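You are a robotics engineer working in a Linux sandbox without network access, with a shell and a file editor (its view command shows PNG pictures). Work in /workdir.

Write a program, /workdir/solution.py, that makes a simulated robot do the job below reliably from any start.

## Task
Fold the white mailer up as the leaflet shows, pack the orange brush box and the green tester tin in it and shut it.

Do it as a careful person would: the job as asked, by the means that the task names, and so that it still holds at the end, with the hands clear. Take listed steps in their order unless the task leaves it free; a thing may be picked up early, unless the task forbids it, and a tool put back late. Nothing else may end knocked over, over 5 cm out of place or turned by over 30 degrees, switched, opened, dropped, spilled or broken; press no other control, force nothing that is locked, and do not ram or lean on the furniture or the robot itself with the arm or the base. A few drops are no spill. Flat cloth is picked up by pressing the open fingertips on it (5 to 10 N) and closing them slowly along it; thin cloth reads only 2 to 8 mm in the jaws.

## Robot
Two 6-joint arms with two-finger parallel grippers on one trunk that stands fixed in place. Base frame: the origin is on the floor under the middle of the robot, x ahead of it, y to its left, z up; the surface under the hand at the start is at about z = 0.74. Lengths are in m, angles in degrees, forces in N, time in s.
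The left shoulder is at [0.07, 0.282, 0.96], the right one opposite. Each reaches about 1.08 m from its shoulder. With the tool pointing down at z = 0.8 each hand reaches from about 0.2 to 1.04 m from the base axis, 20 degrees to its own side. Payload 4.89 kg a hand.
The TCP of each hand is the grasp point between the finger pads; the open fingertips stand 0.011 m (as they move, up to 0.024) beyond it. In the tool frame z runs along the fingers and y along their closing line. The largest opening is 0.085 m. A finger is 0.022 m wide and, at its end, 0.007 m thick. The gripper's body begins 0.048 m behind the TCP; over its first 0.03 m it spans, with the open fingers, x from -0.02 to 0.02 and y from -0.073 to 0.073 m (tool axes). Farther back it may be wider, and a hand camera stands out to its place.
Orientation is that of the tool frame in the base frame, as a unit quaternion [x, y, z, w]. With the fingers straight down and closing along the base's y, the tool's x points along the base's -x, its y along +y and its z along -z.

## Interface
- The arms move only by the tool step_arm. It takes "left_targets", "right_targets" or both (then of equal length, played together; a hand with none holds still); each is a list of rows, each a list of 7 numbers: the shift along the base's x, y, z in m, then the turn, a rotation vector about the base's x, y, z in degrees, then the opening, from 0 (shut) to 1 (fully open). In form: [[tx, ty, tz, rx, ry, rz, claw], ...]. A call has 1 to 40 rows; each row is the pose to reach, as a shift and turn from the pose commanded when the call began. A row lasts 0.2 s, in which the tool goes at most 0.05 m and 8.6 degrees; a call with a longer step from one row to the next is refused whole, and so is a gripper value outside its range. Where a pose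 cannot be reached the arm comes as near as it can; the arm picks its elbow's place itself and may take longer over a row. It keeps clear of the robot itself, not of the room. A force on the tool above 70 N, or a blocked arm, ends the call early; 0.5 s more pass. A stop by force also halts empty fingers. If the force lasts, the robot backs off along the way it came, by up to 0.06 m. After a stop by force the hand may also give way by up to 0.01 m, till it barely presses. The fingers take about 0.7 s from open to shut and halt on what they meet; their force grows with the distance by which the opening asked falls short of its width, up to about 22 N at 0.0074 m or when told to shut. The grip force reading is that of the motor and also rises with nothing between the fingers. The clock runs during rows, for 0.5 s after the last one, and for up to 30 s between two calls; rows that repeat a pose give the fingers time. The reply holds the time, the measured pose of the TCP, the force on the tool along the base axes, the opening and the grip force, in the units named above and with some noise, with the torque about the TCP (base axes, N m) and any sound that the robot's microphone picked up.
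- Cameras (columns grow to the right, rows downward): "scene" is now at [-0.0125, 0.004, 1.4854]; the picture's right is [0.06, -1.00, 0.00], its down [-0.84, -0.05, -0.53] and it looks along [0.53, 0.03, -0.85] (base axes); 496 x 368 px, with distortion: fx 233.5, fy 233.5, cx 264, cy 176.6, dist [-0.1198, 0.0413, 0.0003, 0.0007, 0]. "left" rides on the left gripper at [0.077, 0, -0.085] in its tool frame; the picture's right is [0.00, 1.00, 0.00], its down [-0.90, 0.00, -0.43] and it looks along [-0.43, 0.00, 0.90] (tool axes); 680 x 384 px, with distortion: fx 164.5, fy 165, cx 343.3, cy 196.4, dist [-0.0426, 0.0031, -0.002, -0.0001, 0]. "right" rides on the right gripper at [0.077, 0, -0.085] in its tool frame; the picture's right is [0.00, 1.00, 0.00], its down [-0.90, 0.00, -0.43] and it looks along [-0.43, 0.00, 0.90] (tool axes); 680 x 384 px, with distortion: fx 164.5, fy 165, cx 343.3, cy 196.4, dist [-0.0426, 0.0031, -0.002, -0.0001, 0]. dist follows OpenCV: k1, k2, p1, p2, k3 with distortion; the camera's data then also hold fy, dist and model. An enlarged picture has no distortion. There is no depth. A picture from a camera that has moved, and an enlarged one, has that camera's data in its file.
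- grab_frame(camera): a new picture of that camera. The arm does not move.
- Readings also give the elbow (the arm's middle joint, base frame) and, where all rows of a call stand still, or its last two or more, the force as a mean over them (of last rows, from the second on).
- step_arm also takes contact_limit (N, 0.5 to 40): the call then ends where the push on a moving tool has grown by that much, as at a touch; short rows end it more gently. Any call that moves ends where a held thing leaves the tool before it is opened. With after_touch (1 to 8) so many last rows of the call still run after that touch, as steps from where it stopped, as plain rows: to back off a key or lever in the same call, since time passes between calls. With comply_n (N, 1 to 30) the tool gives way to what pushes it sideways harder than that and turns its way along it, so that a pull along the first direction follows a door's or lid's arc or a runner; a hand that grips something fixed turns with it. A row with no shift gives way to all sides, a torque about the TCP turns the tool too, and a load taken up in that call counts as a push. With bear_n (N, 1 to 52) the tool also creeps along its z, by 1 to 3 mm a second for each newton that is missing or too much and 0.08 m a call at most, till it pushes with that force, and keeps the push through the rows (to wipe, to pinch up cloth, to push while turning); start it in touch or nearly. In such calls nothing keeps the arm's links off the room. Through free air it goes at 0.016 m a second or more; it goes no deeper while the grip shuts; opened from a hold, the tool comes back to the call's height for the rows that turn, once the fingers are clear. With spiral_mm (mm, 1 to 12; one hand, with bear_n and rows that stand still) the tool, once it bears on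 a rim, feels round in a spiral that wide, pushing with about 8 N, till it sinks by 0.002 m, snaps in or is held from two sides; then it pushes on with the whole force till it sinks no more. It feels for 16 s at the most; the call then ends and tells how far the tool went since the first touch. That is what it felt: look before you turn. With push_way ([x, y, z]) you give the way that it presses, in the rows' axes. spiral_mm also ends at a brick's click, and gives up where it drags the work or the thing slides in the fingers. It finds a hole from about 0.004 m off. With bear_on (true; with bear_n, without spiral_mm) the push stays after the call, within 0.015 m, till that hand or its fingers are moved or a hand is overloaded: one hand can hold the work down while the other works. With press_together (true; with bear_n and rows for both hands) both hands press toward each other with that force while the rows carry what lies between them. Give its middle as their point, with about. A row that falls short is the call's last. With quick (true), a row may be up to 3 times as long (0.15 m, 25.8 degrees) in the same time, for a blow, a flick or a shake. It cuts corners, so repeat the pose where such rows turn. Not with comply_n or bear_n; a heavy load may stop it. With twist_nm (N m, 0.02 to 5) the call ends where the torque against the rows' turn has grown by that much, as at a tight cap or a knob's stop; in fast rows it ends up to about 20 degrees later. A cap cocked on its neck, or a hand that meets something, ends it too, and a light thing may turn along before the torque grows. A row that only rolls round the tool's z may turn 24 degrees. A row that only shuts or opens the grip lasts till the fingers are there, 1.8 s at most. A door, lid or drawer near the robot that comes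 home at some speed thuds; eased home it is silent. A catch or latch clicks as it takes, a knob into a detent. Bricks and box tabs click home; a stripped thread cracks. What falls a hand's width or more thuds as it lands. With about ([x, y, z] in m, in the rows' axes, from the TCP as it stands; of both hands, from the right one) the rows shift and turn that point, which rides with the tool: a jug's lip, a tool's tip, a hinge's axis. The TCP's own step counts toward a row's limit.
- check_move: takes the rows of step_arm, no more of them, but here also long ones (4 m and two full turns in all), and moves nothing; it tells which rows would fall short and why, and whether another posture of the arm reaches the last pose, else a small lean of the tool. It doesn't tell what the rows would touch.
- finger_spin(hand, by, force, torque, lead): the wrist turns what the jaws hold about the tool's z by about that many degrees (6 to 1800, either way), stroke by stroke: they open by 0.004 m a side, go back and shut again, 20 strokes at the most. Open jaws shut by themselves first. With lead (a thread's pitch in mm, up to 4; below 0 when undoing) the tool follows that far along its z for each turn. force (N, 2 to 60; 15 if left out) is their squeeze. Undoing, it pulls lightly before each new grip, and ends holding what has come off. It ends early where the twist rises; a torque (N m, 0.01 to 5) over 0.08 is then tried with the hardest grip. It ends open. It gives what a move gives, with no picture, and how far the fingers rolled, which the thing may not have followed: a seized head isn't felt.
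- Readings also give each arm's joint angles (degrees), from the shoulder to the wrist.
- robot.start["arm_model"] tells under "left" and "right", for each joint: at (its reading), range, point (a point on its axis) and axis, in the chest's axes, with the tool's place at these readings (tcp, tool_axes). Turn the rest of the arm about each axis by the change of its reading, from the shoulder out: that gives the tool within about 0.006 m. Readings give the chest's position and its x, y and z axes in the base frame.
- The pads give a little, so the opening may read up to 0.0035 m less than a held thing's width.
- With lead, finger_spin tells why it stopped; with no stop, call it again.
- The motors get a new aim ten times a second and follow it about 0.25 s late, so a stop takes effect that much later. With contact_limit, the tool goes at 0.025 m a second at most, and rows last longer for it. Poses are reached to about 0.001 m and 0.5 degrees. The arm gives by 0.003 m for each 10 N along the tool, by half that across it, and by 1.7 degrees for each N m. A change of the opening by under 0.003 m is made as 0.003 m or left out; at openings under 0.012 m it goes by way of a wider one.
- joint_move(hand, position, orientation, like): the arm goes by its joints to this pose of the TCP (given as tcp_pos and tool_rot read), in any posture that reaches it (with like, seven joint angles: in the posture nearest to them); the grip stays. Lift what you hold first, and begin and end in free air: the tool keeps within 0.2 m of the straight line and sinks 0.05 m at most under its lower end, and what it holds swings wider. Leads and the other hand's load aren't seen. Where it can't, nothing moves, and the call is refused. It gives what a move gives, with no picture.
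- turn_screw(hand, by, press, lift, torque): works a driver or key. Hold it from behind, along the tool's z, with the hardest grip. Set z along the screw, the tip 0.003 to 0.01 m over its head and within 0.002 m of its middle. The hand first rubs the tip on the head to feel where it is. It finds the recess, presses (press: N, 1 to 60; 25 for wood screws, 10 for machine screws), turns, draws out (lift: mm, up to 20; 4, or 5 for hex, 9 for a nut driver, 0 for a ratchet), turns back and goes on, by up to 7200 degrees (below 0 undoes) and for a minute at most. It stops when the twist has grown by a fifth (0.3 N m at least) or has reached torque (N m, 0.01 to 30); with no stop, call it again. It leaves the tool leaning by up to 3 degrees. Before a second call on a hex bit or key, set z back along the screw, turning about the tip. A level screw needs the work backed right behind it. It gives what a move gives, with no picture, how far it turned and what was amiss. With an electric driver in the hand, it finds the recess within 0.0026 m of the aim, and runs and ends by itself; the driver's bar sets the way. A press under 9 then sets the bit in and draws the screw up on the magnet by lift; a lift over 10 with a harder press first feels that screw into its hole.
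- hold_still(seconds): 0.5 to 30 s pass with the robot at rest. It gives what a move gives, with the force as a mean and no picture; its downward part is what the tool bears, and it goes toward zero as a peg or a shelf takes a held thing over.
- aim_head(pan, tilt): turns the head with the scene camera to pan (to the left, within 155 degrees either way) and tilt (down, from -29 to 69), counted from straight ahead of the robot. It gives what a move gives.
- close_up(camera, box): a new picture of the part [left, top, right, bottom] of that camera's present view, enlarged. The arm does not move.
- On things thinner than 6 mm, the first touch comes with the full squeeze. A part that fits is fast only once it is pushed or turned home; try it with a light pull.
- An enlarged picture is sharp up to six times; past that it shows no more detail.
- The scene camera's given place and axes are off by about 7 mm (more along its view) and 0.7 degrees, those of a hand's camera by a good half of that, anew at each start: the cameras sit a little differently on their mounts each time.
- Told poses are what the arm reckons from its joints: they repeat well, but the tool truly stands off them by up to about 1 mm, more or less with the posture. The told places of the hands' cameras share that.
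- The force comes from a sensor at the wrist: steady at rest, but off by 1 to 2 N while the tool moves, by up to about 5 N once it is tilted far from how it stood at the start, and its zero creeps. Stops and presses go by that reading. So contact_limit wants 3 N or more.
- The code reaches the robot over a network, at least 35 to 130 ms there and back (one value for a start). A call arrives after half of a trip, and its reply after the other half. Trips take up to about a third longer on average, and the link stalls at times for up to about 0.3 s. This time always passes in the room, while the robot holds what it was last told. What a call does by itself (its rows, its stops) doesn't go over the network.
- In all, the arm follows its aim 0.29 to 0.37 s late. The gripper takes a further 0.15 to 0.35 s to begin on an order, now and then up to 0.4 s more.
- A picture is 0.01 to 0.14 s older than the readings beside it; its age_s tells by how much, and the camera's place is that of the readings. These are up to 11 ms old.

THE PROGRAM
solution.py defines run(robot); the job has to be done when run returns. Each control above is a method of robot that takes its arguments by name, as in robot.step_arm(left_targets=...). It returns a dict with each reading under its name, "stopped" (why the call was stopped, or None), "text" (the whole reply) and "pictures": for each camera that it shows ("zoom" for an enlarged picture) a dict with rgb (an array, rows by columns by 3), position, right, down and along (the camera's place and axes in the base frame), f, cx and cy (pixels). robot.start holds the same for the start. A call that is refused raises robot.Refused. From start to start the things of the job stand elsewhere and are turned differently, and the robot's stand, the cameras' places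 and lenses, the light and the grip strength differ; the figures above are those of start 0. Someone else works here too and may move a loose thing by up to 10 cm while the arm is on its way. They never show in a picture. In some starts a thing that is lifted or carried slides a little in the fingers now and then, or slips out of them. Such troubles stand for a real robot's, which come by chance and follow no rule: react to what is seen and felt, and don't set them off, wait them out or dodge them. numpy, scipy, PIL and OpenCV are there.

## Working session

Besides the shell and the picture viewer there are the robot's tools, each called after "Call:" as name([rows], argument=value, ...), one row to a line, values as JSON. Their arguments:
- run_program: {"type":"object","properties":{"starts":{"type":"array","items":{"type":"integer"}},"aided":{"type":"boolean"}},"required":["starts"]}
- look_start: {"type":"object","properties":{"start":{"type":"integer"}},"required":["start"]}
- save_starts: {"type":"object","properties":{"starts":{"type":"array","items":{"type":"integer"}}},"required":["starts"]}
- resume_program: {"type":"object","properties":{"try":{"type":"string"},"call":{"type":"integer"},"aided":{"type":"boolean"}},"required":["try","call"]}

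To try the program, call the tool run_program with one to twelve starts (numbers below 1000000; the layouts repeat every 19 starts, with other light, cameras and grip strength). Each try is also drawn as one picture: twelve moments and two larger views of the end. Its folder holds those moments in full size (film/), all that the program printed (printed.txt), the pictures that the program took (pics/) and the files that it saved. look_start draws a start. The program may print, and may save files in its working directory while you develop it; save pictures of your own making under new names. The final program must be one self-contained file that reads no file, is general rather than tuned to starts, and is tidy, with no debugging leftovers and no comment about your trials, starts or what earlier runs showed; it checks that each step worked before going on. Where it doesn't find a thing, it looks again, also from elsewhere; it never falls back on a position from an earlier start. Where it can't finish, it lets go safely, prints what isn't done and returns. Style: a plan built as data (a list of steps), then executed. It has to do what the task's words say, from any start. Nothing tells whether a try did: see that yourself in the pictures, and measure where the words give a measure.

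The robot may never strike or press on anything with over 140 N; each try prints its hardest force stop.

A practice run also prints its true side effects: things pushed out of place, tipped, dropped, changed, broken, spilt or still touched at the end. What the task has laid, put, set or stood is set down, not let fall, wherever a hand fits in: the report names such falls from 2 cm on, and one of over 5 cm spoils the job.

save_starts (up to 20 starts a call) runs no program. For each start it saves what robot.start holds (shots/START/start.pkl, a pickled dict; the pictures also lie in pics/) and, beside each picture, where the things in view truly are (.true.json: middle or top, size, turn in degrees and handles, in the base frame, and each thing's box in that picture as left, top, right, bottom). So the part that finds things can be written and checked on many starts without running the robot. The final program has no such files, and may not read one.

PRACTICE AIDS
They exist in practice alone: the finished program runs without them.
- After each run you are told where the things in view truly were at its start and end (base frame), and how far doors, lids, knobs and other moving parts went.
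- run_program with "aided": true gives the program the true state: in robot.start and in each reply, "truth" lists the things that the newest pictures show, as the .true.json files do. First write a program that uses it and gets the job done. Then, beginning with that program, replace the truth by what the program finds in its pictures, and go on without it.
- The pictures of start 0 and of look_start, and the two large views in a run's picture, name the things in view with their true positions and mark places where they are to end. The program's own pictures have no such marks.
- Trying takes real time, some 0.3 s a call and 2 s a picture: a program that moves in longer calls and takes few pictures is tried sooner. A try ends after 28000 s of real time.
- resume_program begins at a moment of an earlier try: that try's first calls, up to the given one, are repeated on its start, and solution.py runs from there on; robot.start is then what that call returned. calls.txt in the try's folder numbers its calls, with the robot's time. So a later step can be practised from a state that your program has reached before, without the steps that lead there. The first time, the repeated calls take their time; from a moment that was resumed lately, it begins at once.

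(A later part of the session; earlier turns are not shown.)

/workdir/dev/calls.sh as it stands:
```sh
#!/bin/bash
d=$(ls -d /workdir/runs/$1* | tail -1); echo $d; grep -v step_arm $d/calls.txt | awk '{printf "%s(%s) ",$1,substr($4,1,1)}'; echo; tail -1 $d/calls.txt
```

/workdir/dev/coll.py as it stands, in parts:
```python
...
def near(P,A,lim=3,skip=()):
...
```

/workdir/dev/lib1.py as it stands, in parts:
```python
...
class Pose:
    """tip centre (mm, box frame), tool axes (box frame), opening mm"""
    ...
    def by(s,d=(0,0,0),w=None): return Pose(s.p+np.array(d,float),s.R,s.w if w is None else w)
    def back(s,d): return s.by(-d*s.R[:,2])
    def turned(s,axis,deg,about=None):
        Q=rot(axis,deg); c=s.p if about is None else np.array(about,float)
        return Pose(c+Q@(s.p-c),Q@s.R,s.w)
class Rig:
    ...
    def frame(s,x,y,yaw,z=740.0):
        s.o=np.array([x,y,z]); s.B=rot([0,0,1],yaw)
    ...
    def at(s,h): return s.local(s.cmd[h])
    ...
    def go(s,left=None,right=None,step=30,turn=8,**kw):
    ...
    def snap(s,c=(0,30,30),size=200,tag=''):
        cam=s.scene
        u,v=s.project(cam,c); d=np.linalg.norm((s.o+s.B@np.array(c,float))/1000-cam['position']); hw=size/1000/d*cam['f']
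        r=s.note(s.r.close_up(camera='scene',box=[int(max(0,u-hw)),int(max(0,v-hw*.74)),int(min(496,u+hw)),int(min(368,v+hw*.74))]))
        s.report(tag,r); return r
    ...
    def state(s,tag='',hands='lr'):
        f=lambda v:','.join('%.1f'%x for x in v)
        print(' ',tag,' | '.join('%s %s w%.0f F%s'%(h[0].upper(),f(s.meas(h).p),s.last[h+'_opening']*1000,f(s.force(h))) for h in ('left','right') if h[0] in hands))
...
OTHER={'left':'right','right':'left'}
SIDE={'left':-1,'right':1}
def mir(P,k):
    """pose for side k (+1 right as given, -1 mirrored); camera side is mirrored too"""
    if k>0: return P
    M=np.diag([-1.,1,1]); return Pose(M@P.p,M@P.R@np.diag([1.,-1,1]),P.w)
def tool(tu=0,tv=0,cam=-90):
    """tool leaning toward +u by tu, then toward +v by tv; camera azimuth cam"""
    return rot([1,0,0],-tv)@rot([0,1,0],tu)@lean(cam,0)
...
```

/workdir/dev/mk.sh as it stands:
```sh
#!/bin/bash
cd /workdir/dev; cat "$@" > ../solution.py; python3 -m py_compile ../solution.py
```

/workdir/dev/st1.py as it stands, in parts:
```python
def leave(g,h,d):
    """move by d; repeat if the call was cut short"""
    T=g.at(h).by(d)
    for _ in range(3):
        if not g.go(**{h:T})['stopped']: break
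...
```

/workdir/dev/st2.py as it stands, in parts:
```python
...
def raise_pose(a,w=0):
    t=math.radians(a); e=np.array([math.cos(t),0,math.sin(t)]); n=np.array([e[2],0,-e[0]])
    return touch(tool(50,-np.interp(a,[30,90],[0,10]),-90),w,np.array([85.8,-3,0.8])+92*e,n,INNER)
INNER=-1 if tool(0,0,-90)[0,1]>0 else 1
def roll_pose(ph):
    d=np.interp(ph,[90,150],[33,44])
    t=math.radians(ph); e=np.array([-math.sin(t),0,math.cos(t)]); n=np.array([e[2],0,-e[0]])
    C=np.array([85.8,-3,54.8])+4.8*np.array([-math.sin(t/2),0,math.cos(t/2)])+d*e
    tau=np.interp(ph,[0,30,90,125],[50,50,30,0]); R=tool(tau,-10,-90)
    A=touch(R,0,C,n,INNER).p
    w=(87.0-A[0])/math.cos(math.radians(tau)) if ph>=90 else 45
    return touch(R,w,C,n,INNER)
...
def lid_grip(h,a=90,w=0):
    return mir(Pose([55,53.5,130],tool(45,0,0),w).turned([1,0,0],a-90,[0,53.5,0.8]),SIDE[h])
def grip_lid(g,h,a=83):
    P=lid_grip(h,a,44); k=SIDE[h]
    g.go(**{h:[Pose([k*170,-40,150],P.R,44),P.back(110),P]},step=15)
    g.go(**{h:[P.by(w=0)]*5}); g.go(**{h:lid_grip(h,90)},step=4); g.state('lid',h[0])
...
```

```bash
cd /workdir/dev; cat model.py; echo ------; cat coll.py; echo ------; cat arm.py; echo -----; cat rect.py; echo ----; cat mont.py
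```

```text
def _sym(half): return half+[(-u,v) for u,v in reversed(half)]
def _panels():
    P={'floor':(None,None,None,[(85.8,-53.5),(85.8,53.5),(-85.8,53.5),(-85.8,-53.5)]),
       'front':('floor',(0,-53.5),(0,-1),_sym([(83.3,-53.5),(83.3,-106.7),(11,-106.7),(8,-99),(0,-95.7)])),
       'back':('floor',(0,53.5),(0,1),_sym([(83.3,53.5),(83.3,107.5)])),
       'lid':('back',(0,107.5),(0,1),_sym([(77.3,107.5),(77.3,212)])),
       'tuck':('lid',(0,212),(0,1),_sym([(72.7,212),(72.7,238),(70,248),(63,256),(52,260)]))}
    for s,k in (('L',-1),('R',1)):
        m=lambda pts,f=1:[(k*u,f*v) for u,v in pts]
        ear=[(83.4,55.3),(128,55.3),(132,59),(132,89.5),(107.5,103.6),(83.4,105.3)]
        P[s+'fear']=('front',(k*83.4,0),(k,0),m(ear,-1)); P[s+'bear']=('back',(k*83.4,0),(k,0),m(ear))
        P[s+'outer']=('floor',(k*85.8,0),(k,0),m([(85.8,-54),(139.8,-54),(139.8,54),(85.8,54)]))
        P[s+'top']=(s+'outer',(k*139.8,0),(k,0),m([(139.8,-51),(144.6,-51),(144.6,51),(139.8,51)]))
        P[s+'inner']=(s+'top',(k*144.6,0),(k,0),m([(144.6,-51),(195.5,-48),(195.5,48),(144.6,51)]))
        P[s+'wing']=('lid',(k*77.5,0),(k,0),m([(77.5,109),(92,112),(105,121),(115,137),(122,165),(122,190),(77.5,205)]))
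    return P
PANELS=_panels()
def fold(A):
    T={}
    for n,(par,h,d,_) in PANELS.items():
        if par is None: T[n]=(np.eye(3),np.zeros(3)); continue
        Q=rot([d[1],-d[0],0],A.get(n,0)); c=np.array([*h,0.8]); R,t=T[par]
        T[n]=(R@Q,R@(c-Q@c)+t)
    return T
------
exec(open('/workdir/dev/lib1.py').read()); exec(open('/workdir/dev/model.py').read())
def boxpts(x,y,s,d=2.0):
    g=[np.linspace(a,b,max(2,int(abs(b-a)/d)+1)) for a,b in (x,y,s)]
    return np.stack(np.meshgrid(*g),-1).reshape(-1,3)
def bar(a,b,r,x):
    t=np.linspace(0,1,25)[:,None]; c=np.array(a)*(1-t)+np.array(b)*t; an=np.linspace(0,6.28,12)
    c=(c[:,None]+r*np.stack([np.cos(an),np.sin(an)],-1)).reshape(-1,2)
    return np.vstack([np.c_[np.full(len(c),xx),c] for xx in np.linspace(-x,x,9)])
def hand(w):
    y=w/2; sb=reach(w)+79; H={}
    for k,n in ((1,'+'),(-1,'-')):
        m=np.array([1,k,1])
        H['tip'+n]=np.vstack([boxpts((-11,11),(y,y+7),(2,8),1),boxpts((-9,9),(y,y+7),(0,2),1)])*m
        H['pad'+n]=np.vstack([boxpts((-11,11),(y,y+7),(8,38)),boxpts((-7.5,7.5),(y+7,y+12.5),(7,38))])*m
        dr=(56+6*w/85,90+10*w/85)
        H['link'+n]=np.vstack([bar((y+7.5,45),(y+25,50),5.5,13.5),bar((y+7.5,45),(12.7,sb),6,18),bar((y+25,50),dr,6,11)])*m
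    an=np.linspace(0,6.28,60)
    H['body']=np.vstack([boxpts((-13,13),(-18,18),(sb-28,sb-15),3),boxpts((-13,13),(-42,42),(sb-5,sb+25),3)]+[np.c_[r*np.cos(an),r*np.sin(an),0*an+s] for s in np.arange(sb+25,sb+190,4) for r in (20,38)])
    H['block']=boxpts((-55,-32),(-16,16),(sb+6,sb+43),3); H['cam']=np.vstack([boxpts((64,96),(-14,14),(sb+6,sb+43),3),boxpts((38,64),(-5,5),(sb+28,sb+48),3)])
    return {n:p*[1,1,-1] for n,p in H.items()}
def polyd(P,poly):
    poly=np.array(poly,float); a=poly; b=np.roll(poly,-1,0); e=b-a
    t=np.clip(((P[:,None]-a)*e).sum(-1)/np.maximum((e*e).sum(-1),1e-9),0,1); d=np.linalg.norm(P[:,None]-a-t[...,None]*e,axis=-1).min(1)
    c=((a[:,1]>P[:,None,1])!=(b[:,1]>P[:,None,1]))&(P[:,None,0]<e[:,0]*(P[:,None,1]-a[:,1])/np.where(e[:,1]==0,1e-9,e[:,1])+a[:,0])
    return np.where(c.sum(1)%2==1,0,d)
def near(P,A,lim=3,skip=()):
    T=fold(A); out=[]
    for n,pts in hand(P.w).items():
        X=P.p+pts@P.R.T
        if X[:,2].min()<lim: out.append('%s/table %.0f'%(n,X[:,2].min()))
        for pn,(R,t) in T.items():
            if pn in skip: continue
            L=(X-t)@R-[0,0,0.8]; m=np.abs(L[:,2])<lim+1
            if not m.any(): continue
            d=(np.hypot(polyd(L[m,:2],PANELS[pn][3]),L[m,2])-0.8).min()
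            if d<lim: out.append('%s/%s %.1f'%(n,pn,d))
    return ' '.join(out)
def two(P,Q):
    from scipy.spatial import cKDTree
    a=np.vstack([P.p+x@P.R.T for x in hand(P.w).values()]); b=np.vstack([Q.p+x@Q.R.T for x in hand(Q.w).values()])
    return round(float(cKDTree(a).query(b[::5])[0].min()))
------
import pickle,numpy as np,math
from scipy.spatial.transform import Rotation as Rot
exec(open('/workdir/dev/lib1.py').read())
S=pickle.load(open('/workdir/shots/1/start.pkl','rb'))
IDX=[0,1,3,4,5,6]
class Arm:
    def __init__(s,h):
        m=S['arm_model'][h]; s.h=h
        s.q0=np.array(m['at'])[IDX]; s.pt=np.array(m['point'])[IDX]*1000+[0,0,960]; s.ax=np.array(m['axis'])[IDX]
        s.tcp=np.array(m['tcp'])*1000+[0,0,960]; s.R=Rot.from_matrix(np.array(m['tool_axes']).T).as_matrix(); s.q=s.q0.copy(); s.rng=np.array(m['range'])[IDX]
    def fk(s,q):
        R=np.eye(3); t=np.zeros(3); pts=[];axs=[]
        for i in range(6):
            p=R@s.pt[i]+t; a=R@unit(s.ax[i]); pts.append(p); axs.append(a)
            Q=rot(a,q[i]-s.q0[i]); R=Q@R; t=Q@(t-p)+p
        return R@s.tcp+t,R@s.R,np.array(pts),np.array(axs)
    def ik(s,p,R):
        p0,R0,_,_=s.fk(s.q); rv=Rot.from_matrix(R@R0.T).as_rotvec(); n=int(max(np.linalg.norm(rv)/0.15,np.linalg.norm(p-p0)/50))+1
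        for j in range(1,n+1):
            pt=p0+(p-p0)*j/n; Rt=Rot.from_rotvec(rv*j/n).as_matrix()@R0
            for it in range(12):
                pc,Rc,pts,axs=s.fk(s.q)
                e=np.r_[(pt-pc)/300,Rot.from_matrix(Rt@Rc.T).as_rotvec()]
                if np.abs(e).max()<1e-4: break
                J=np.vstack([np.cross(axs,pc-pts).T/300,axs.T])
                s.q=s.q+np.degrees(np.linalg.solve(J.T@J+1e-4*np.eye(6),J.T@e))
        return s.q
    def caps(s):
        p,R,pts,axs=s.fk(s.q); z=R[:,2]; wc=p-z*242; w1=pts[4]; d=unit(wc-w1)
        return {'w3':(wc-z*20,wc+z*90,42),'w2':(w1-d*20,wc,42),'w1':(pts[3]+unit(pts[3]-w1)*20,w1,42),'fore':(pts[2],pts[3],42),'upper':(pts[1],pts[2]+(pts[1]-pts[0]),58)}
def show(h,P,o=(425,33,740),yaw=-86,tag=''):
    A=Arm(h); B=rot([0,0,1],yaw); R=B@P.R; p=np.array(o)+B@P.p-R[:,2]*reach(P.w)
    q=A.ik(p,R); c=A.caps()
    low=min(((min(a[2],b[2])-r-740,k,(a if a[2]<b[2] else b)[:2]) for k,(a,b,r) in c.items() if k!='w3'),key=lambda t:t[0])
    allp=np.array([x for k in ('w3','w2','w1') for x in c[k][:2]])
    print(tag,h,'q',np.round(q),'low %.0f %s'%low[:2],np.round(low[2]),'x %.0f..%.0f'%(allp[:,0].min()-42,allp[:,0].max()+42), 'LIMIT' if ((q<A.rng[:,0])|(q>A.rng[:,1])).any() else '')
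if __name__=='__main__':
    for az in (0,-10,-20,-30):
        for t in (50,58,65):
            show('right',Pose([130,235,12],lean(az,t)),tag='%d %d'%(az,t))
    show('right',Pose([150,172,8.5],tool(50,0,-90)))
    for az in (0,-15,-30):
      show('right',Pose([210,0,8.5],lean(az,50)),tag='side %d'%az)
      show('left',Pose([-210,0,8.5],lean(180-az,50)),tag='side %d'%az)
-----
import json,numpy as np,cv2,sys,math
from PIL import Image
def load(base):
    c=json.load(open(base+'.json')); c={k:(np.array(v) if isinstance(v,list) else v) for k,v in c.items()}
    c['rgb']=np.array(Image.open(base+'.png').convert('RGB')); return c
def project(cam,P):
    q=P-cam['position']
    x,y,z=q@cam['right'],q@cam['down'],q@cam['along']; x=x/z; y=y/z
    if cam.get('dist') is not None:
        k1,k2,p1,p2,k3=cam['dist']; r2=x*x+y*y; f=1+k1*r2+k2*r2*r2+k3*r2**3
        x,y=x*f+2*p1*x*y+p2*(r2+2*x*x),y*f+p1*(r2+2*y*y)+2*p2*x*y
    return np.stack([cam['cx']+cam['f']*x,cam['cy']+cam.get('fy',cam['f'])*y],-1)
def rectify(cam,o,yaw,ur,vr,s,z=741.7):
    u,v=np.meshgrid(np.arange(ur[0],ur[1],1/s),np.arange(vr[1],vr[0],-1/s))
    a=math.radians(yaw)
    P=np.stack([o[0]+u*math.cos(a)-v*math.sin(a),o[1]+u*math.sin(a)+v*math.cos(a),0*u+z],-1)/1000
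    q=project(cam,P).astype(np.float32)
    h,w=cam['rgb'].shape[:2]
    ok=(q[...,0]>1)&(q[...,0]<w-2)&(q[...,1]>1)&(q[...,1]<h-2)
    return cv2.remap(cam['rgb'],q[...,0],q[...,1],cv2.INTER_CUBIC),ok
----
import sys,glob,os
from PIL import Image,ImageDraw
run=sys.argv[1]
if run=='last': run=sorted(glob.glob('/workdir/runs/*'))[-1]
else: run=glob.glob('/workdir/runs/'+run+'*')[0]
fs=[f for f in sorted(glob.glob(run+'/pics/*.png')) if not os.path.basename(f).startswith('000')]
sel=sys.argv[2] if len(sys.argv)>2 else ':'
cols=int(sys.argv[3]) if len(sys.argv)>3 else 3
W=int(sys.argv[4]) if len(sys.argv)>4 else 496
if ':' in sel: fs=eval('fs[%s]'%sel)
else: fs=[fs[int(i)] for i in sel.split(',')]
ims=[Image.open(f).convert('RGB') for f in fs]
ims=[im.resize((W,int(im.height*W/im.width)),Image.LANCZOS) for im in ims]
rows=[ims[i:i+cols] for i in range(0,len(ims),cols)]
M=Image.new('RGB',(W*min(cols,len(ims)),sum(max(i.height for i in r) for r in rows))); y=0;k=0
for r in rows:
    for j,im in enumerate(r):
        ImageDraw.Draw(im).text((3,3),os.path.basename(fs[k])[:-4],fill=(255,255,0)); k+=1
        M.paste(im,(j*W,y))
    y+=max(i.height for i in r)
M.save('/workdir/pics/m.png'); print(run,len(fs),M.size)
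```

```bash
cd /workdir/dev; ./calls.sh 030; ls ../runs/ | tail -5; d=$(ls -d ../runs/030*); ls $d; cat $d/printed.txt | tail -40; tail -12 $d/calls.txt
```

```text
/workdir/runs/030_start1
13(h) 14(c) 19(c) 20(g) 27(c) 31(c) 35(c) 37(c) 39(c) 43(c) 49(c) 51(c) 53(c) 54(h) 59(c) 60(g) 67(c) 71(h) 72(c) 76(h) 77(c) 79(c) 83(c) 90(h) 91(c) 95(h) 96(c) 98(c) 99(g) 102(c) 104(c) 106(c) 108(c) 110(h) 111(c) 113(c) 115(h) 116(c) 118(c) 119(g) 125(c) 127(c) 128(g) 135(c) 138(c) 139(g) 141(c) 143(c) 145(c) 147(c) 149(c) 152(c) 
152 333.6 s close_up
026_start1
027_start1
028_start1
029_start1
030_start1
calls.txt
film
film.png
pics
printed.txt
solution.py
   L -75.2,-3.4,13.9 w22 F0.6,0.8,0.9
[160] BOX 0,-1,1 yaw -90 tilt 0; Linner 55; Louter 90; Lwall top 103; Lfront ear 90; Lback ear 90; lid 2; front 86; back 88; Rback ear 85; Rfront ear 87
  pinch L -83.1,-3.7,9.9 w6 F0.9,0.7,0.3
[pinch] BOX 0,-1,1 yaw -90 tilt 0; Linner 96; Louter 90; Lwall top 84; Lfront ear 90; Lback ear 90; lid 2; front 86; back 88; Rback ear 85; Rfront ear 87
  up L -83.9,-3.8,11.9 w6 F0.5,1.0,-1.7
[up] BOX -1,-0,2 yaw -90 tilt 0; Linner 96; Louter 90; Lwall top 84; Lfront ear 89; Lback ear 90; lid 2; front 86; back 88; Rback ear 85; Rfront ear 87
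  down L -83.2,-3.7,9.7 w6 F-0.3,-0.7,7.5
[down] BOX 0,-1,1 yaw -90 tilt 0; Linner 96; Louter 90; Lwall top 84; Lfront ear 90; Lback ear 90; lid 2; front 86; back 88; Rback ear 85; Rfront ear 87
[open] BOX 0,-1,1 yaw -90 tilt 0; Linner 95; Louter 90; Lwall top 84; Lfront ear 89; Lback ear 90; lid 2; front 86; back 88; Rback ear 85; Rfront ear 87
[free] BOX 0,-1,1 yaw -90 tilt 0; lid 2; Lwall top 85; Louter 90; Linner 95; Lfront ear 89; Rback ear 85; Lback ear 90; back 88; Rfront ear 87
141 321.9 s close_up
142 325.0 s step_arm
143 325.1 s close_up
144 326.4 s step_arm
145 326.4 s close_up
146 328.3 s step_arm
147 328.4 s close_up
148 330.9 s step_arm
149 331.0 s close_up
150 332.3 s step_arm
151 333.6 s step_arm
152 333.6 s close_up
```

View /workdir/start0/pics/000_scene.png

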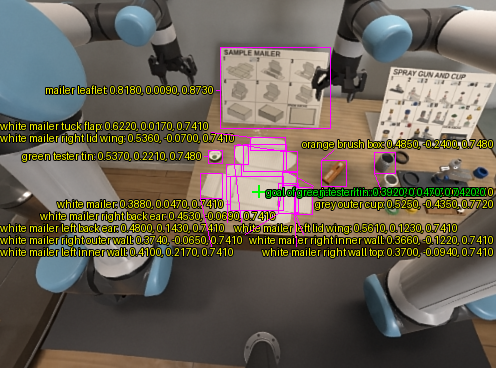

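```bash
cd /workdir/dev; cat > st3.py <<'EOF'
def drop_lid(g,h):
    k=SIDE[h]; P=g.at(h).by(w=44)
    g.go(**{h:[P]*3}); T=P.back(90)
    for _ in range(3):
        if not g.go(**{h:T},step=15)['stopped']: break
    g.go(**{h:Pose([k*190,-20,160],P.R,44)})
def side_wall2(g,h,pivot):
    k=SIDE[h]; o=OTHER[h]; M=lambda P:mir(P,k); W=tool(50,0,-90)
    g.go(**{h:[M(Pose([225,-3,120],W)),M(Pose([225,-3,40],W))]})
    P=g.at(o); g.go(**{o:P.turned([0,1,0],-k*math.degrees(36/(197+pivot)),[-k*pivot,0,0])},step=4,turn=2); g.snap((k*90,0,30),150,'tilted')
    g.go(**{h:[M(Pose([215,-3,8.5],W)),M(Pose([176,-3,8.5],W))]},step=10)
    g.go(**{o:P},step=4,turn=2); g.snap((k*90,0,30),150,'under')
    g.go(**{h:[M(raise_pose(a)) for a in (15,30,45,60)]+[M(raise_pose(75,45)),M(raise_pose(90,45))]},step=6); g.snap((k*60,0,50),130,'up')
    for A in ((15,30,45,60,75,90),(100,110,120,135,150,160)):
        g.go(**{h:[M(roll_pose(a)) for a in A]},step=3,turn=3); g.state('',h[0]); g.snap((k*60,0,40),110,'%d'%A[-1])
    Q=M(roll_pose(180)); Q=Pose([k*83.4,Q.p[1],Q.p[2]],Q.R,0)
    r=g.go(**{h:[M(roll_pose(170)),Q.by(w=8)]+[Q]*5},step=2); g.state('pinch',h[0]); g.snap((k*60,0,40),110,'pinch'); print(r['text'][-300:], [x for x in r if 'left' not in x and 'right' not in x])
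    g.go(**{h:[Q]*2+[Q.by(w=35)]*4}); leave(g,h,[0,0,90]); g.go(**{h:g.at(h).by([k*70,0,0])}); g.snap((k*60,0,40),110,'free')
EOF
cat > e.py <<'EOF'
def run(robot):
    g=Rig(robot); g.frame(468.3,-1.8,-90)
    g.cmd['right']=(*g.cmd['right'][:2],0)
    drop_lid(g,'right'); g.snap((0,0,60),200,'dropped')
    grip_lid(g,'left',86)
    side_wall2(g,'right',86)
EOF
./mk.sh lib1.py st1.py st2.py st3.py e.py
```

```text
(no output)
```

Call:
resume_program(try="030_start1", call=152, aided=true)

```text
start 1: the program ran to its end; ended at 379 s after 26 calls; force stops 2, the hardest at 80 N; side effects: mailer lid is still touched; mailer flap is still touched; mailer left dust is still touched; picture: runs/031_start1/film.png
truly, at the start (base frame, m): white mailer middle [0.422, 0.033, 0.741], turned -86.0 degrees; orange brush box middle [0.543, -0.263, 0.748], turned -52.0 degrees; white mailer inside top [0.426, 0.033, 0.742], turned -86.0 degrees; green tester tin middle [0.65, 0.277, 0.748], turned -140.0 degrees; grey outer cup middle [0.575, -0.385, 0.772], turned -90.0 degrees; mailer leaflet middle [0.825, -0.032, 0.873], turned -102.0 degrees; light switch rocker middle [0.986, 0.5, 1.193], turned to 7.0 degrees (shut -7.0, open 7.0); white cup liner middle [0.485, -0.38, 0.769], turned -90.0 degrees; white mailer right lid wing middle [0.59, -0.054, 0.741], turned to 0.0 degrees (shut 90.0, open 0.0); black cup collar middle [0.625, -0.48, 0.748], turned 90.0 degrees; white mailer right back ear middle [0.508, -0.069, 0.741], turned to 0.0 degrees (shut 90.0, open 0.0); white mailer right inner wall middle [0.433, -0.138, 0.741], turned to 0.0 degrees (shut 90.0, open 0.0); white mailer right wall top middle [0.431, -0.109, 0.741],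 turned to 0.0 degrees (shut 90.0, open 0.0); white mailer tuck flap middle [0.658, 0.048, 0.741], turned to -0.0 degrees (shut 90.0, open 0.0); spray gun leaflet middle [0.794, -0.59, 0.873], turned -90.0 degrees; white mailer right outer wall middle [0.429, -0.08, 0.741], turned to -0.0 degrees (shut 90.0, open 0.0)
truly, at the end (base frame, m): white mailer middle [0.467, -0.001, 0.741], turned -90.0 degrees; orange brush box middle [0.543, -0.263, 0.748], turned -52.0 degrees; white mailer inside top [0.471, -0.001, 0.742], turned -90.0 degrees; green tester tin middle [0.65, 0.277, 0.748], turned -140.0 degrees; white mailer left lid wing middle [0.522, 0.096, 0.85], turned to 0.1 degrees (shut 90.0, open 0.0); white mailer tuck flap middle [0.522, -0.002, 0.924], turned to 0.4 degrees (shut 90.0, open 0.0); white mailer lid middle [0.522, -0.001, 0.848], turned to 1.6 degrees (shut 90.0, open 0.0); white mailer right inner wall middle [0.467, -0.136, 0.81], turned to 13.6 degrees (shut 90.0, open 0.0); white mailer right lid wing middle [0.52, -0.098, 0.849], turned to 7.5 degrees (shut 90.0, open 0.0); white mailer left wall top middle [0.467, 0.083, 0.796], turned to 85.0 degrees (shut 90.0, open 0.0); white mailer right wall top middle [0.467, -0.123, 0.784], turned to 1.7 degrees (shut 90.0, open 0.0); white mailer left back ear middle [0.498, 0.083, 0.768], turned to 89.5 degrees (shut 90.0, open 0.0); white mailer left inner wall middle [0.467, 0.08, 0.77], turned to 94.2 degrees (shut 90.0, open 0.0); white mailer left outer wall middle [0.467, 0.085, 0.769], turned to 89.5 degrees (shut 90.0, open 0.0); white mailer back wall middle [0.522, -0.001, 0.769], turned to 88.4 degrees (shut 90.0, open 0.0); white mailer right outer wall middle [0.467, -0.104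, 0.762], turned to 49.6 degrees (shut 90.0, open 0.0)
truly, parts that move: light switch rocker turns from -7 (shut) to 7 (open) degrees: 7 at the start, 7 to 7 on the way, 7 at the end; white mailer right lid wing turns from 90 (shut) to 0 (open) degrees: 0 at the start, 0 to 8.2 on the way, 7.5 at the end; white mailer right back ear turns from 90 (shut) to 0 (open) degrees: 0 at the start, 0 to 90.4 on the way, 85.8 at the end; white mailer right inner wall turns from 90 (shut) to 0 (open) degrees: 0 at the start, 0 to 31.1 on the way, 13.6 at the end; white mailer right wall top turns from 90 (shut) to 0 (open) degrees: 0 at the start, -5.1 to 7.3 on the way, 1.7 at the end; white mailer tuck flap turns from 90 (shut) to 0 (open) degrees: -0 at the start, -0 to 0.8 on the way, 0.4 at the end; white mailer right outer wall turns from 90 (shut) to 0 (open) degrees: -0 at the start, -0 to 90.5 on the way, 49.6 at the end; white mailer left wall top turns from 90 (shut) to 0 (open) degrees: 71 at the start, 71 to 103.1 on the way, 85 at the end
[dropped] BOX 0,-0,1 yaw -90 tilt 0; Lwall top 85; Louter 90; Linner 95; Lfront ear 89; Lback ear 90; Rwing 8; front 86
  lid L -55.0,54.0,130.5 w2 F-3.7,1.9,3.3
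[tilted] BOX -1,-1,12 yaw -90 tilt 7; Lwall top 85; Lback ear 90; Linner 95; Louter 90; back 88
[under] BOX -1,-1,1 yaw -90 tilt 0; Rinner 7; Rwall top 7; lid 2; Router 13; Lwall top 85; Rfront ear 87; Rback ear 85; Lback ear 90; Linner 95; Louter 90
[up] BOX -4,-4,4 yaw -91 tilt 2; Rinner 7; Rwall top 7; Rwing 6; Router 62; Rback ear 87; Rfront ear 87; lid 5; Lwall top 85; Lback ear 89; Linner 95
   R 68.0,-1.3,50.1 w44 F1.9,-0.9,-0.8
[90] BOX -1,-1,1 yaw -90 tilt 0; Rwall top -2; Router 88; Rfront ear 89; Rback ear 89; Rwing 8; lid 2; front 86; back 88; Lwall top 85
  OFF right 23.3
   R 75.1,-2.8,38.4 w28 F1.6,-4.2,55.8
[160] BOX -1,-3,1 yaw -90 tilt 0; Rwall top -5; Rinner 31; Router 90; Rfront ear 90; Rback ear 90; Rwing 8; lid 2; front 86; back 87; Lwall top 85
  STOPPED: stopped in row 5 (right hand): the force on the tool passed its limit at 76 N (the readings are from after the
  pinch R 77.2,-1.7,40.9 w22 F4.8,-0.0,11.3
[pinch] BOX -2,-1,1 yaw -90 tilt 0; Rwall top 2; Rinner 18; Router 90; Rfront ear 90; Rback ear 90; Rwing 8; lid 3; front 86; back 87; Lwall top 85
, [-0.0003, 0.0002, 1.0]]
head pan, tilt: [0.5, 54.5]
hardest press of base, trunk or arm so far: 46 N
stops so far: 1, the hardest at 76 N
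stopped in row 5 (right hand): the force on the tool passed its limit at 76 N (the readings are from after the stop); the commanded pose is now the measured one ['stopped', 'text', 'time', 'chest position', 'chest axes', 'head pan, tilt', 'hardest press of base, trunk or arm so far', 'stops so far', 'truth', 'pictures']
  STOPPED: stopped in row 4 (right hand): the force on the tool passed its limit at 80 N (the readings are from after the
[free] BOX -1,-1,1 yaw -90 tilt 0; lid 2; Rinner 14; Rwing 8; Lwall top 85; Rwall top 2; Lback ear 90; Linner 94; Louter 90; back 88; Router 50
```

```bash
cd /workdir/dev; python3 mont.py 031 : 3 496; cat ../runs/031*/printed.txt | head -20; cat ../runs/031*/calls.txt | tail -28
```

```text
/workdir/runs/031_start1 10 (1488, 1476)
[dropped] BOX 0,-0,1 yaw -90 tilt 0; Lwall top 85; Louter 90; Linner 95; Lfront ear 89; Lback ear 90; Rwing 8; front 86
  lid L -55.0,54.0,130.5 w2 F-3.7,1.9,3.3
[tilted] BOX -1,-1,12 yaw -90 tilt 7; Lwall top 85; Lback ear 90; Linner 95; Louter 90; back 88
[under] BOX -1,-1,1 yaw -90 tilt 0; Rinner 7; Rwall top 7; lid 2; Router 13; Lwall top 85; Rfront ear 87; Rback ear 85; Lback ear 90; Linner 95; Louter 90
[up] BOX -4,-4,4 yaw -91 tilt 2; Rinner 7; Rwall top 7; Rwing 6; Router 62; Rback ear 87; Rfront ear 87; lid 5; Lwall top 85; Lback ear 89; Linner 95
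   R 68.0,-1.3,50.1 w44 F1.9,-0.9,-0.8
[90] BOX -1,-1,1 yaw -90 tilt 0; Rwall top -2; Router 88; Rfront ear 89; Rback ear 89; Rwing 8; lid 2; front 86; back 88; Lwall top 85
  OFF right 23.3
   R 75.1,-2.8,38.4 w28 F1.6,-4.2,55.8
[160] BOX -1,-3,1 yaw -90 tilt 0; Rwall top -5; Rinner 31; Router 90; Rfront ear 90; Rback ear 90; Rwing 8; lid 2; front 86; back 87; Lwall top 85
  STOPPED: stopped in row 5 (right hand): the force on the tool passed its limit at 76 N (the readings are from after the
  pinch R 77.2,-1.7,40.9 w22 F4.8,-0.0,11.3
[pinch] BOX -2,-1,1 yaw -90 tilt 0; Rwall top 2; Rinner 18; Router 90; Rfront ear 90; Rback ear 90; Rwing 8; lid 3; front 86; back 87; Lwall top 85
, [-0.0003, 0.0002, 1.0]]
head pan, tilt: [0.5, 54.5]
hardest press of base, trunk or arm so far: 46 N
stops so far: 1, the hardest at 76 N
stopped in row 5 (right hand): the force on the tool passed its limit at 76 N (the readings are from after the stop); the commanded pose is now the measured one ['stopped', 'text', 'time', 'chest position', 'chest axes', 'head pan, tilt', 'hardest press of base, trunk or arm so far', 'stops so far', 'truth', 'pictures']
  STOPPED: stopped in row 4 (right hand): the force on the tool passed its limit at 80 N (the readings are from after the
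[free] BOX -1,-1,1 yaw -90 tilt 0; lid 2; Rinner 14; Rwing 8; Lwall top 85; Rwall top 2; Lback ear 90; Linner 94; Louter 90; back 88; Router 50
151 333.6 s step_arm
152 333.6 s close_up
153 333.7 s grab_frame
154 335.0 s step_arm
155 336.9 s step_arm
156 338.4 s step_arm
157 338.5 s close_up
158 344.9 s step_arm
159 346.6 s step_arm
160 347.9 s step_arm
161 351.7 s step_arm
162 353.4 s step_arm
163 353.5 s close_up
164 355.8 s step_arm
165 357.5 s step_arm
166 357.6 s close_up
167 363.6 s step_arm
168 363.7 s close_up
169 369.0 s step_arm
170 369.1 s close_up
171 373.6 s step_arm
172 373.7 s close_up
173 375.1 s step_arm
174 375.2 s close_up
175 376.4 s step_arm
176 377.7 s step_arm
177 379.0 s step_arm
178 379.1 s close_up
```

View /workdir/pics/m.png

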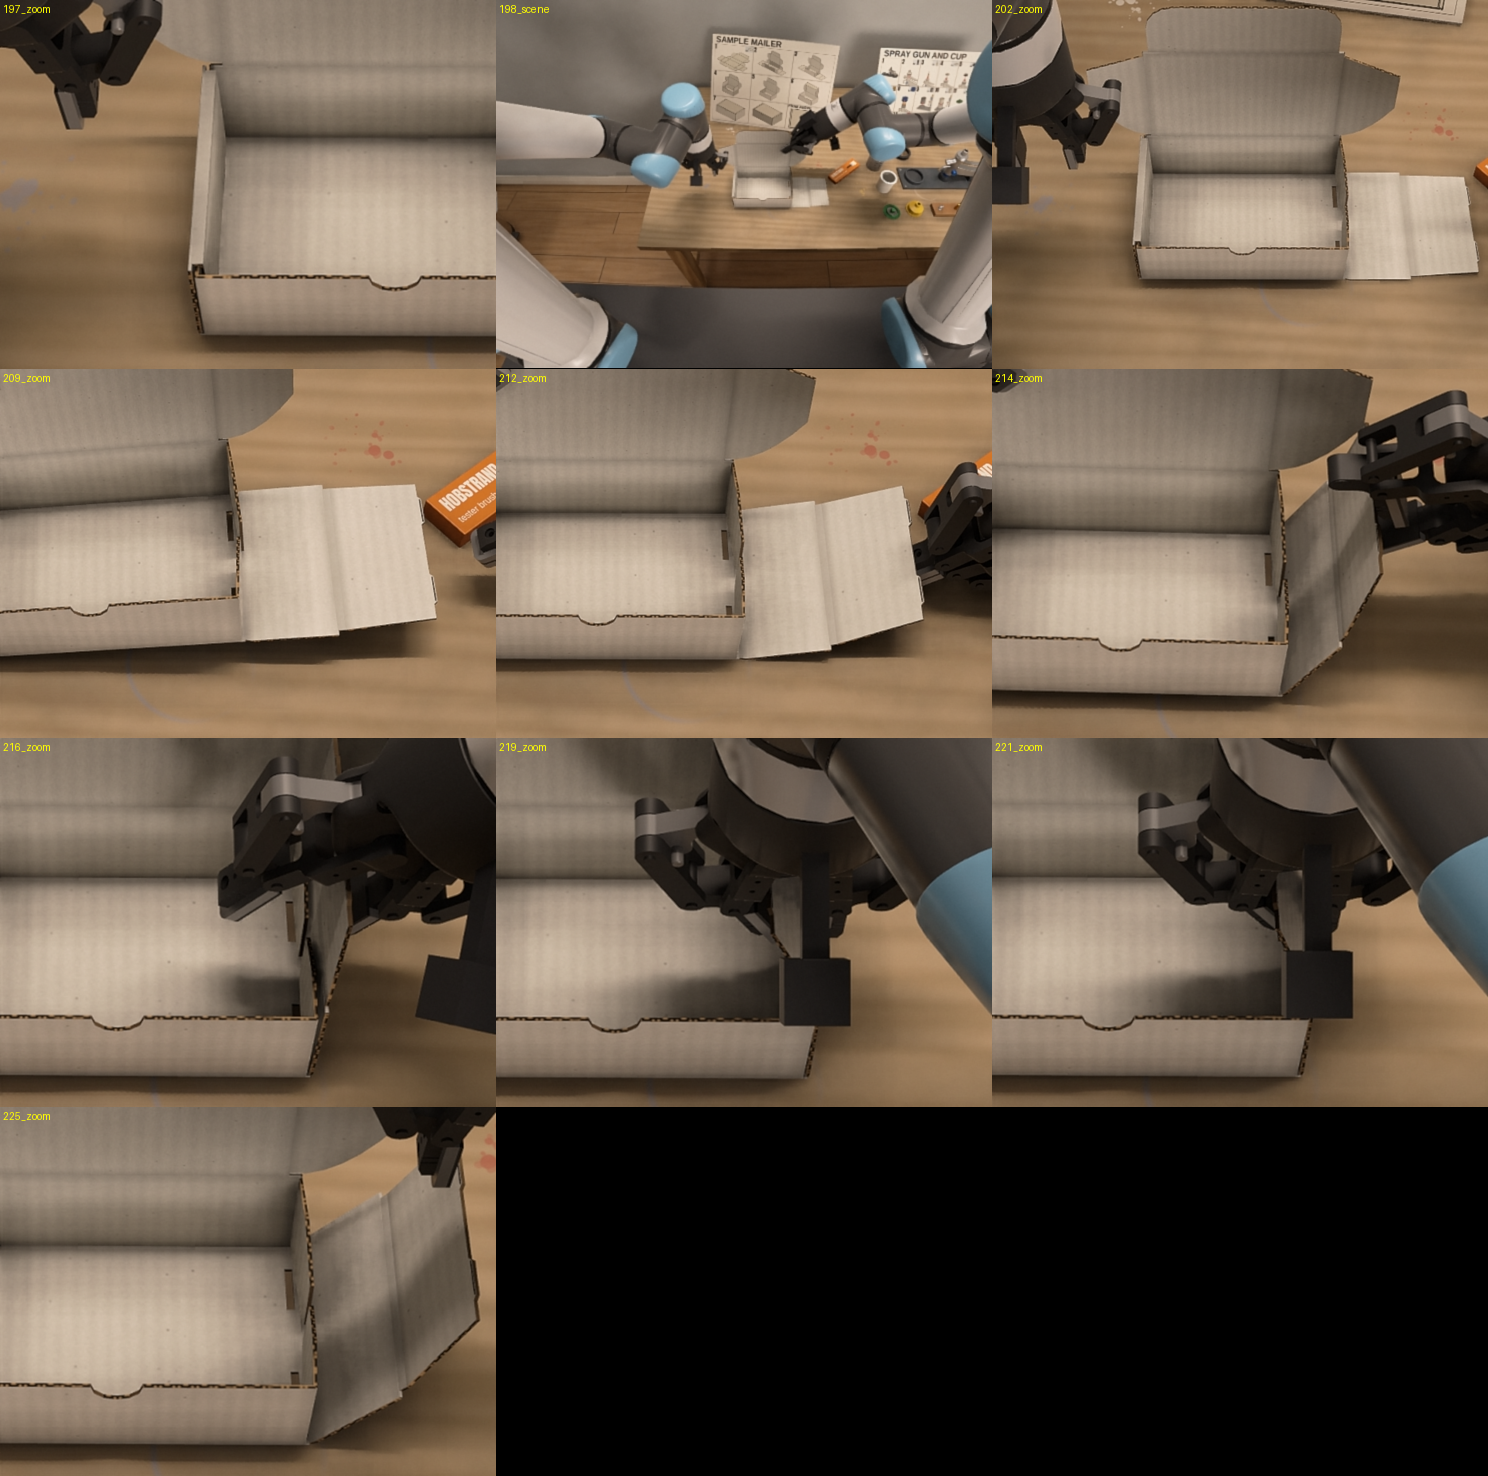

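```bash
cd /workdir/dev; cat > e.py <<'EOF'
def run(robot):
    g=Rig(robot); g.frame(468.3,-1.8,-90); h='right'; k=1; M=lambda P:mir(P,k)
    g.cmd['left']=(*g.cmd['left'][:2],0); g.cmd['right']=(*g.cmd['right'][:2],0)
    for P in [M(raise_pose(a)) for a in (15,30,45,60)]+[M(raise_pose(75,45)),M(raise_pose(90,45))]:
        g.go(**{h:P},step=6); g.state(); g.snap((k*130,0,60),110,'up')
EOF
./mk.sh lib1.py st1.py st2.py st3.py e.py; cat > t1.py <<'EOF'
from coll import *
exec(open('st1.py').read()); exec(open('st2.py').read())
for a,w in ((15,0),(30,0),(45,0),(60,0),(75,45),(90,45)):
    P=raise_pose(a,w); print(a,P.p,P.p+P.R[:,1]*INNER*w/2,near(P,dict(front=86,back=90,Router=a,Rfear=88,Rbear=88,Rwing=5),6))
EOF
python3 t1.py
```

```text
15 [178.6  -3.   10. ] [178.6  -3.   10. ] tip+/Rinner 4.6 pad+/Rinner -0.7 tip-/table 5 pad-/table 5 pad-/Rinner 5.4
30 [172.6  -3.   34.4] [172.6  -3.   34.4] tip+/Rinner 5.2 pad+/Rinner -0.7
45 [160.   -3.   56.8] [160.   -3.   56.8] tip+/Rinner 4.8 pad+/Rinner -0.0
60 [140.9  -3.   75.2] [140.9  -3.   75.2] tip+/Rinner 2.7 pad+/Rinner -0.0
75 [131.1  -0.8  70.7] [116.6  -3.   87.8] tip+/Rinner 0.4 pad+/Rinner 0.0
90 [105.6  -0.   75.8] [91.1 -3.  92.8] tip+/Rinner -0.0 pad+/Rinner 1.8
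```

Call:
resume_program(try="031_start1", call=166, aided=true)

```text
start 1: the program ran to its end; ended at 368 s after 13 calls; force stops 0; side effects: mailer lid is still touched; mailer flap is still touched; mailer left dust is still touched; mailer right inner is still touched; picture: runs/032_start1/film.png
truly, at the start (base frame, m): white mailer middle [0.422, 0.033, 0.741], turned -86.0 degrees; orange brush box middle [0.543, -0.263, 0.748], turned -52.0 degrees; white mailer inside top [0.426, 0.033, 0.742], turned -86.0 degrees; green tester tin middle [0.65, 0.277, 0.748], turned -140.0 degrees; grey outer cup middle [0.575, -0.385, 0.772], turned -90.0 degrees; mailer leaflet middle [0.825, -0.032, 0.873], turned -102.0 degrees; light switch rocker middle [0.986, 0.5, 1.193], turned to 7.0 degrees (shut -7.0, open 7.0); white cup liner middle [0.485, -0.38, 0.769], turned -90.0 degrees; white mailer right lid wing middle [0.59, -0.054, 0.741], turned to 0.0 degrees (shut 90.0, open 0.0); black cup collar middle [0.625, -0.48, 0.748], turned 90.0 degrees; white mailer right back ear middle [0.508, -0.069, 0.741], turned to 0.0 degrees (shut 90.0, open 0.0); white mailer right inner wall middle [0.433, -0.138, 0.741], turned to 0.0 degrees (shut 90.0, open 0.0); white mailer right wall top middle [0.431, -0.109, 0.741], turned to 0.0 degrees (shut 90.0, open 0.0); white mailer tuck flap middle [0.658, 0.048, 0.741], turned to -0.0 degrees (shut 90.0, open 0.0); spray gun leaflet middle [0.794, -0.59, 0.873], turned -90.0 degrees; white mailer right outer wall middle [0.429, -0.08, 0.741], turned to -0.0 degrees (shut 90.0, open 0.0)
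truly, at the end (base frame, m): white mailer middle [0.464, 0.002, 0.744], turned -91.0 degrees; orange brush box middle [0.543, -0.263, 0.748], turned -52.0 degrees; white mailer inside top [0.468, 0.002, 0.744], turned -91.0 degrees; green tester tin middle [0.65, 0.277, 0.748], turned -140.0 degrees; white mailer right inner wall middle [0.464, -0.117, 0.821], turned to 6.9 degrees (shut 90.0, open 0.0); white mailer right wall top middle [0.463, -0.11, 0.793], turned to 7.0 degrees (shut 90.0, open 0.0); white mailer left lid wing middle [0.523, 0.098, 0.85], turned to 1.5 degrees (shut 90.0, open 0.0); white mailer right lid wing middle [0.517, -0.097, 0.849], turned to 6.3 degrees (shut 90.0, open 0.0); white mailer right outer wall middle [0.463, -0.096, 0.767], turned to 62.5 degrees (shut 90.0, open 0.0); white mailer right back ear middle [0.494, -0.083, 0.768], turned to 86.7 degrees (shut 90.0, open 0.0); white mailer right front ear middle [0.431, -0.082, 0.771], turned to 86.8 degrees (shut 90.0, open 0.0); white mailer tuck flap middle [0.521, 0.0, 0.924], turned to 0.6 degrees (shut 90.0, open 0.0); white mailer lid middle [0.522, 0.0, 0.848], turned to 4.9 degrees (shut 90.0, open 0.0); white mailer left wall top middle [0.467, 0.086, 0.798], turned to 84.7 degrees (shut 90.0, open 0.0); white mailer left inner wall middle [0.466, 0.083, 0.772], turned to 94.5 degrees (shut 90.0, open 0.0); white mailer left outer wall middle [0.466, 0.088, 0.771], turned to 89.5 degrees (shut 90.0, open 0.0)
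truly, parts that move: light switch rocker turns from -7 (shut) to 7 (open) degrees: 7 at the start, 7 to 7 on the way, 7 at the end; white mailer right lid wing turns from 90 (shut) to 0 (open) degrees: 0 at the start, 0 to 8.2 on the way, 6.3 at the end; white mailer right back ear turns from 90 (shut) to 0 (open) degrees: 0 at the start, 0 to 87.2 on the way, 86.7 at the end; white mailer right inner wall turns from 90 (shut) to 0 (open) degrees: 0 at the start, 0 to 7 on the way, 6.9 at the end; white mailer right wall top turns from 90 (shut) to 0 (open) degrees: 0 at the start, 0 to 7.7 on the way, 7 at the end; white mailer tuck flap turns from 90 (shut) to 0 (open) degrees: -0 at the start, -0 to 0.6 on the way, 0.6 at the end; white mailer right outer wall turns from 90 (shut) to 0 (open) degrees: -0 at the start, -0 to 64 on the way, 62.5 at the end; white mailer lid turns from 90 (shut) to 0 (open) degrees: 1.5 at the start, 0 to 4.9 on the way, 4.9 at the end
   L -55.0,54.0,130.6 w2 F-3.1,1.2,1.2 | R 178.3,-3.1,9.6 w0 F1.5,-2.0,-3.3
[up] BOX 0,-1,1 yaw -90 tilt 0; Rinner 6; Rwall top 7; lid 2; Router 13; Lwall top 85; Rback ear 85; Rfront ear 87; Linner 95; Louter 90; back 88
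   L -55.0,54.0,130.6 w2 F-3.8,1.5,1.2 | R 172.3,-3.2,34.0 w0 F2.1,-1.5,-3.1
[up] BOX 0,-1,1 yaw -90 tilt 0; Rinner 7; Rwall top 8; lid 2; Router 24; Lwall top 85; Rfront ear 87; Rback ear 85; Rwing 8; Linner 95; Louter 90
   L -55.0,53.9,130.6 w2 F-3.2,1.0,1.2 | R 159.8,-2.5,56.9 w0 F1.7,-1.4,-3.2
[up] BOX 0,-1,1 yaw -90 tilt 0; Rinner 6; Rwall top 6; lid 2; Router 40; Rwing 8; Rfront ear 87; Rback ear 85; Lwall top 85; Linner 95; Louter 90
   L -55.1,54.0,130.7 w2 F-3.4,1.5,1.1 | R 140.4,-3.2,74.8 w0 F2.4,-1.3,-3.1
[up] BOX 0,-1,1 yaw -90 tilt 0; Rinner 5; Rwall top 6; lid 2; Rwing 8; Router 54; Rfront ear 87; Rback ear 86; Lwall top 85; Linner 95; Louter 90
   L -57.2,54.1,131.4 w2 F-8.6,1.8,2.6 | R 131.9,-0.8,70.7 w45 F6.8,-2.8,-1.3
[up] BOX -3,-1,2 yaw -90 tilt 1; Rinner 5; Rwall top 6; Rwing 8; Router 64; lid 2; Rfront ear 87; Rback ear 87; Lwall top 85; Linner 95; Louter 90
   L -57.5,54.2,131.2 w2 F-10.7,1.9,2.7 | R 107.8,-0.2,75.9 w49 F9.5,-2.0,-3.7
[up] BOX -4,-4,4 yaw -91 tilt 2; Rinner 7; Rwall top 7; Lwing 2; Rwing 6; Router 62; Rback ear 87; Rfront ear 87; lid 5; Lwall top 85; Linner 94; Louter 90
```

```bash
cd /workdir/dev; python3 mont.py 032 -6: 3 496
```

```text
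/workdir/runs/032_start1 6 (1488, 738)
```

View /workdir/pics/m.png

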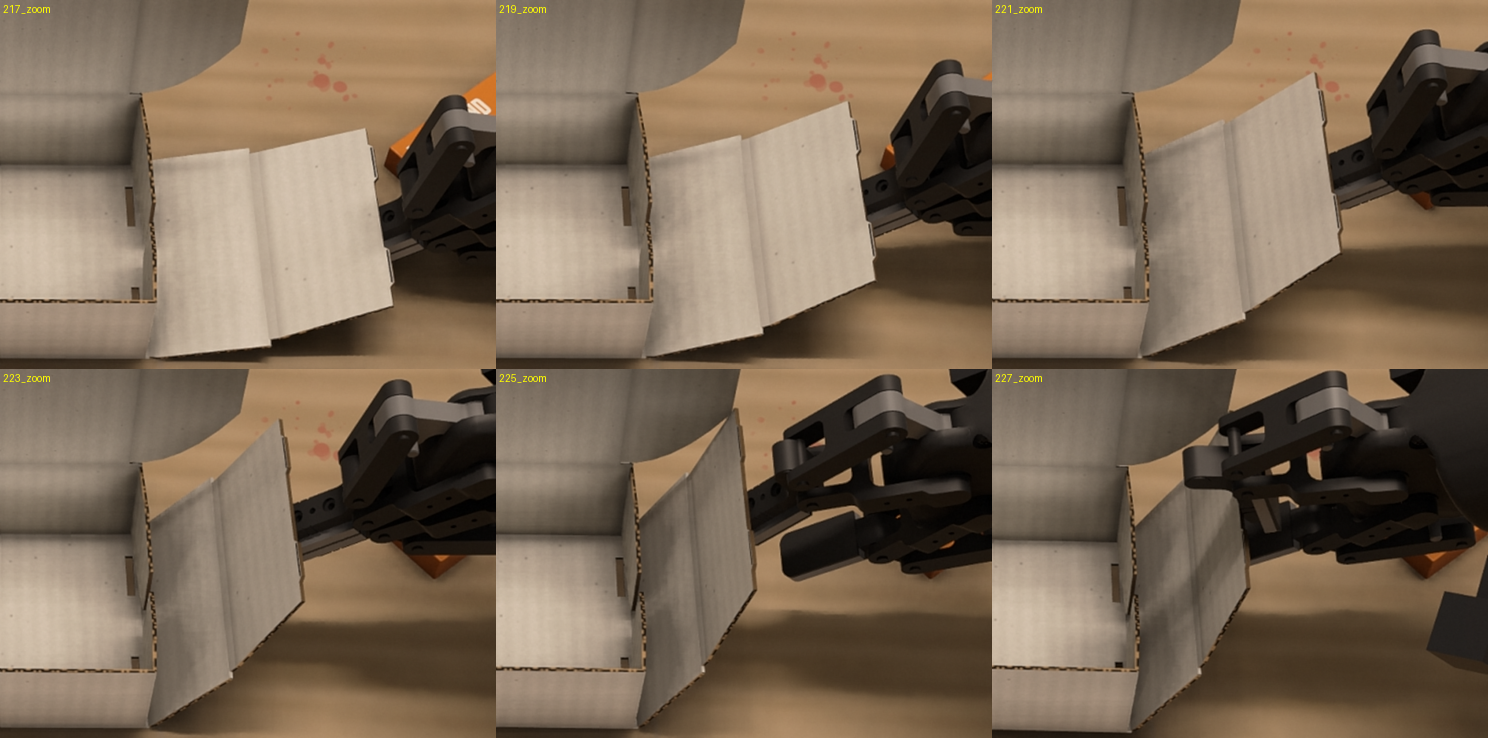

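```bash
cd /workdir/dev; cat > st3.py <<'EOF'
def drop_lid(g,h):
    k=SIDE[h]; P=g.at(h).by(w=44)
    g.go(**{h:[P]*3}); T=P.back(90)
    for _ in range(3):
        if not g.go(**{h:T},step=15)['stopped']: break
    g.go(**{h:Pose([k*190,-20,160],P.R,44)})
def wedge_side(g,h,pivot):
    k=SIDE[h]; o=OTHER[h]; M=lambda P:mir(P,k); W=tool(50,0,-90)
    g.go(**{h:[M(Pose([225,-3,120],W)),M(Pose([225,-3,40],W))]})
    P=g.at(o); g.go(**{o:P.turned([0,1,0],-k*math.degrees(36/(197+pivot)),[-k*pivot,0,0])},step=4,turn=2); g.snap((k*90,0,30),150,'tilted')
    g.go(**{h:[M(Pose([215,-3,8.5],W)),M(Pose([176,-3,8.5],W))]},step=10)
    g.go(**{o:P},step=4,turn=2); g.snap((k*90,0,30),150,'under')
def raise_side(g,h):
    k=SIDE[h]; o=OTHER[h]; M=lambda P:mir(P,k)
    g.go(**{o:lid_grip(o,78)},step=4,turn=2)
    g.go(**{h:[M(raise_pose(a)) for a in (15,30,45,60)]+[M(raise_pose(75,45)),M(raise_pose(90,45))]},step=6); g.state(); g.snap((k*60,0,50),130,'up')
    g.go(**{o:lid_grip(o,90)},step=4,turn=2); g.state(); g.snap((k*60,0,50),130,'up')
    for A in ((15,30,45,60,75,90),(100,110,120,135,150,160)):
        g.go(**{h:[M(roll_pose(a)) for a in A]},step=3,turn=3); g.state('',h[0]); g.snap((k*60,0,40),110,'%d'%A[-1])
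    Q=M(roll_pose(180)); Q=Pose([k*83.4,Q.p[1],Q.p[2]],Q.R,0)
    r=g.go(**{h:[M(roll_pose(170)),Q.by(w=8)]+[Q]*5},step=2); g.state('pinch',h[0]); g.snap((k*60,0,40),110,'pinch')
    g.go(**{h:[Q]*2+[Q.by(w=35)]*4}); leave(g,h,[0,0,90]); g.go(**{h:g.at(h).by([k*70,0,0])}); g.snap((k*60,0,40),110,'free')
EOF
cat > e.py <<'EOF'
def run(robot):
    g=Rig(robot); g.frame(468.3,-1.8,-90); h='right'; k=1; M=lambda P:mir(P,k)
    g.cmd['left']=(*g.cmd['left'][:2],0); g.cmd['right']=(*g.cmd['right'][:2],0)
    raise_side(g,'right')
    drop_lid(g,'left'); g.snap((0,0,60),200,'dropped')
EOF
./mk.sh lib1.py st1.py st2.py st3.py e.py
```

```text
(no output)
```

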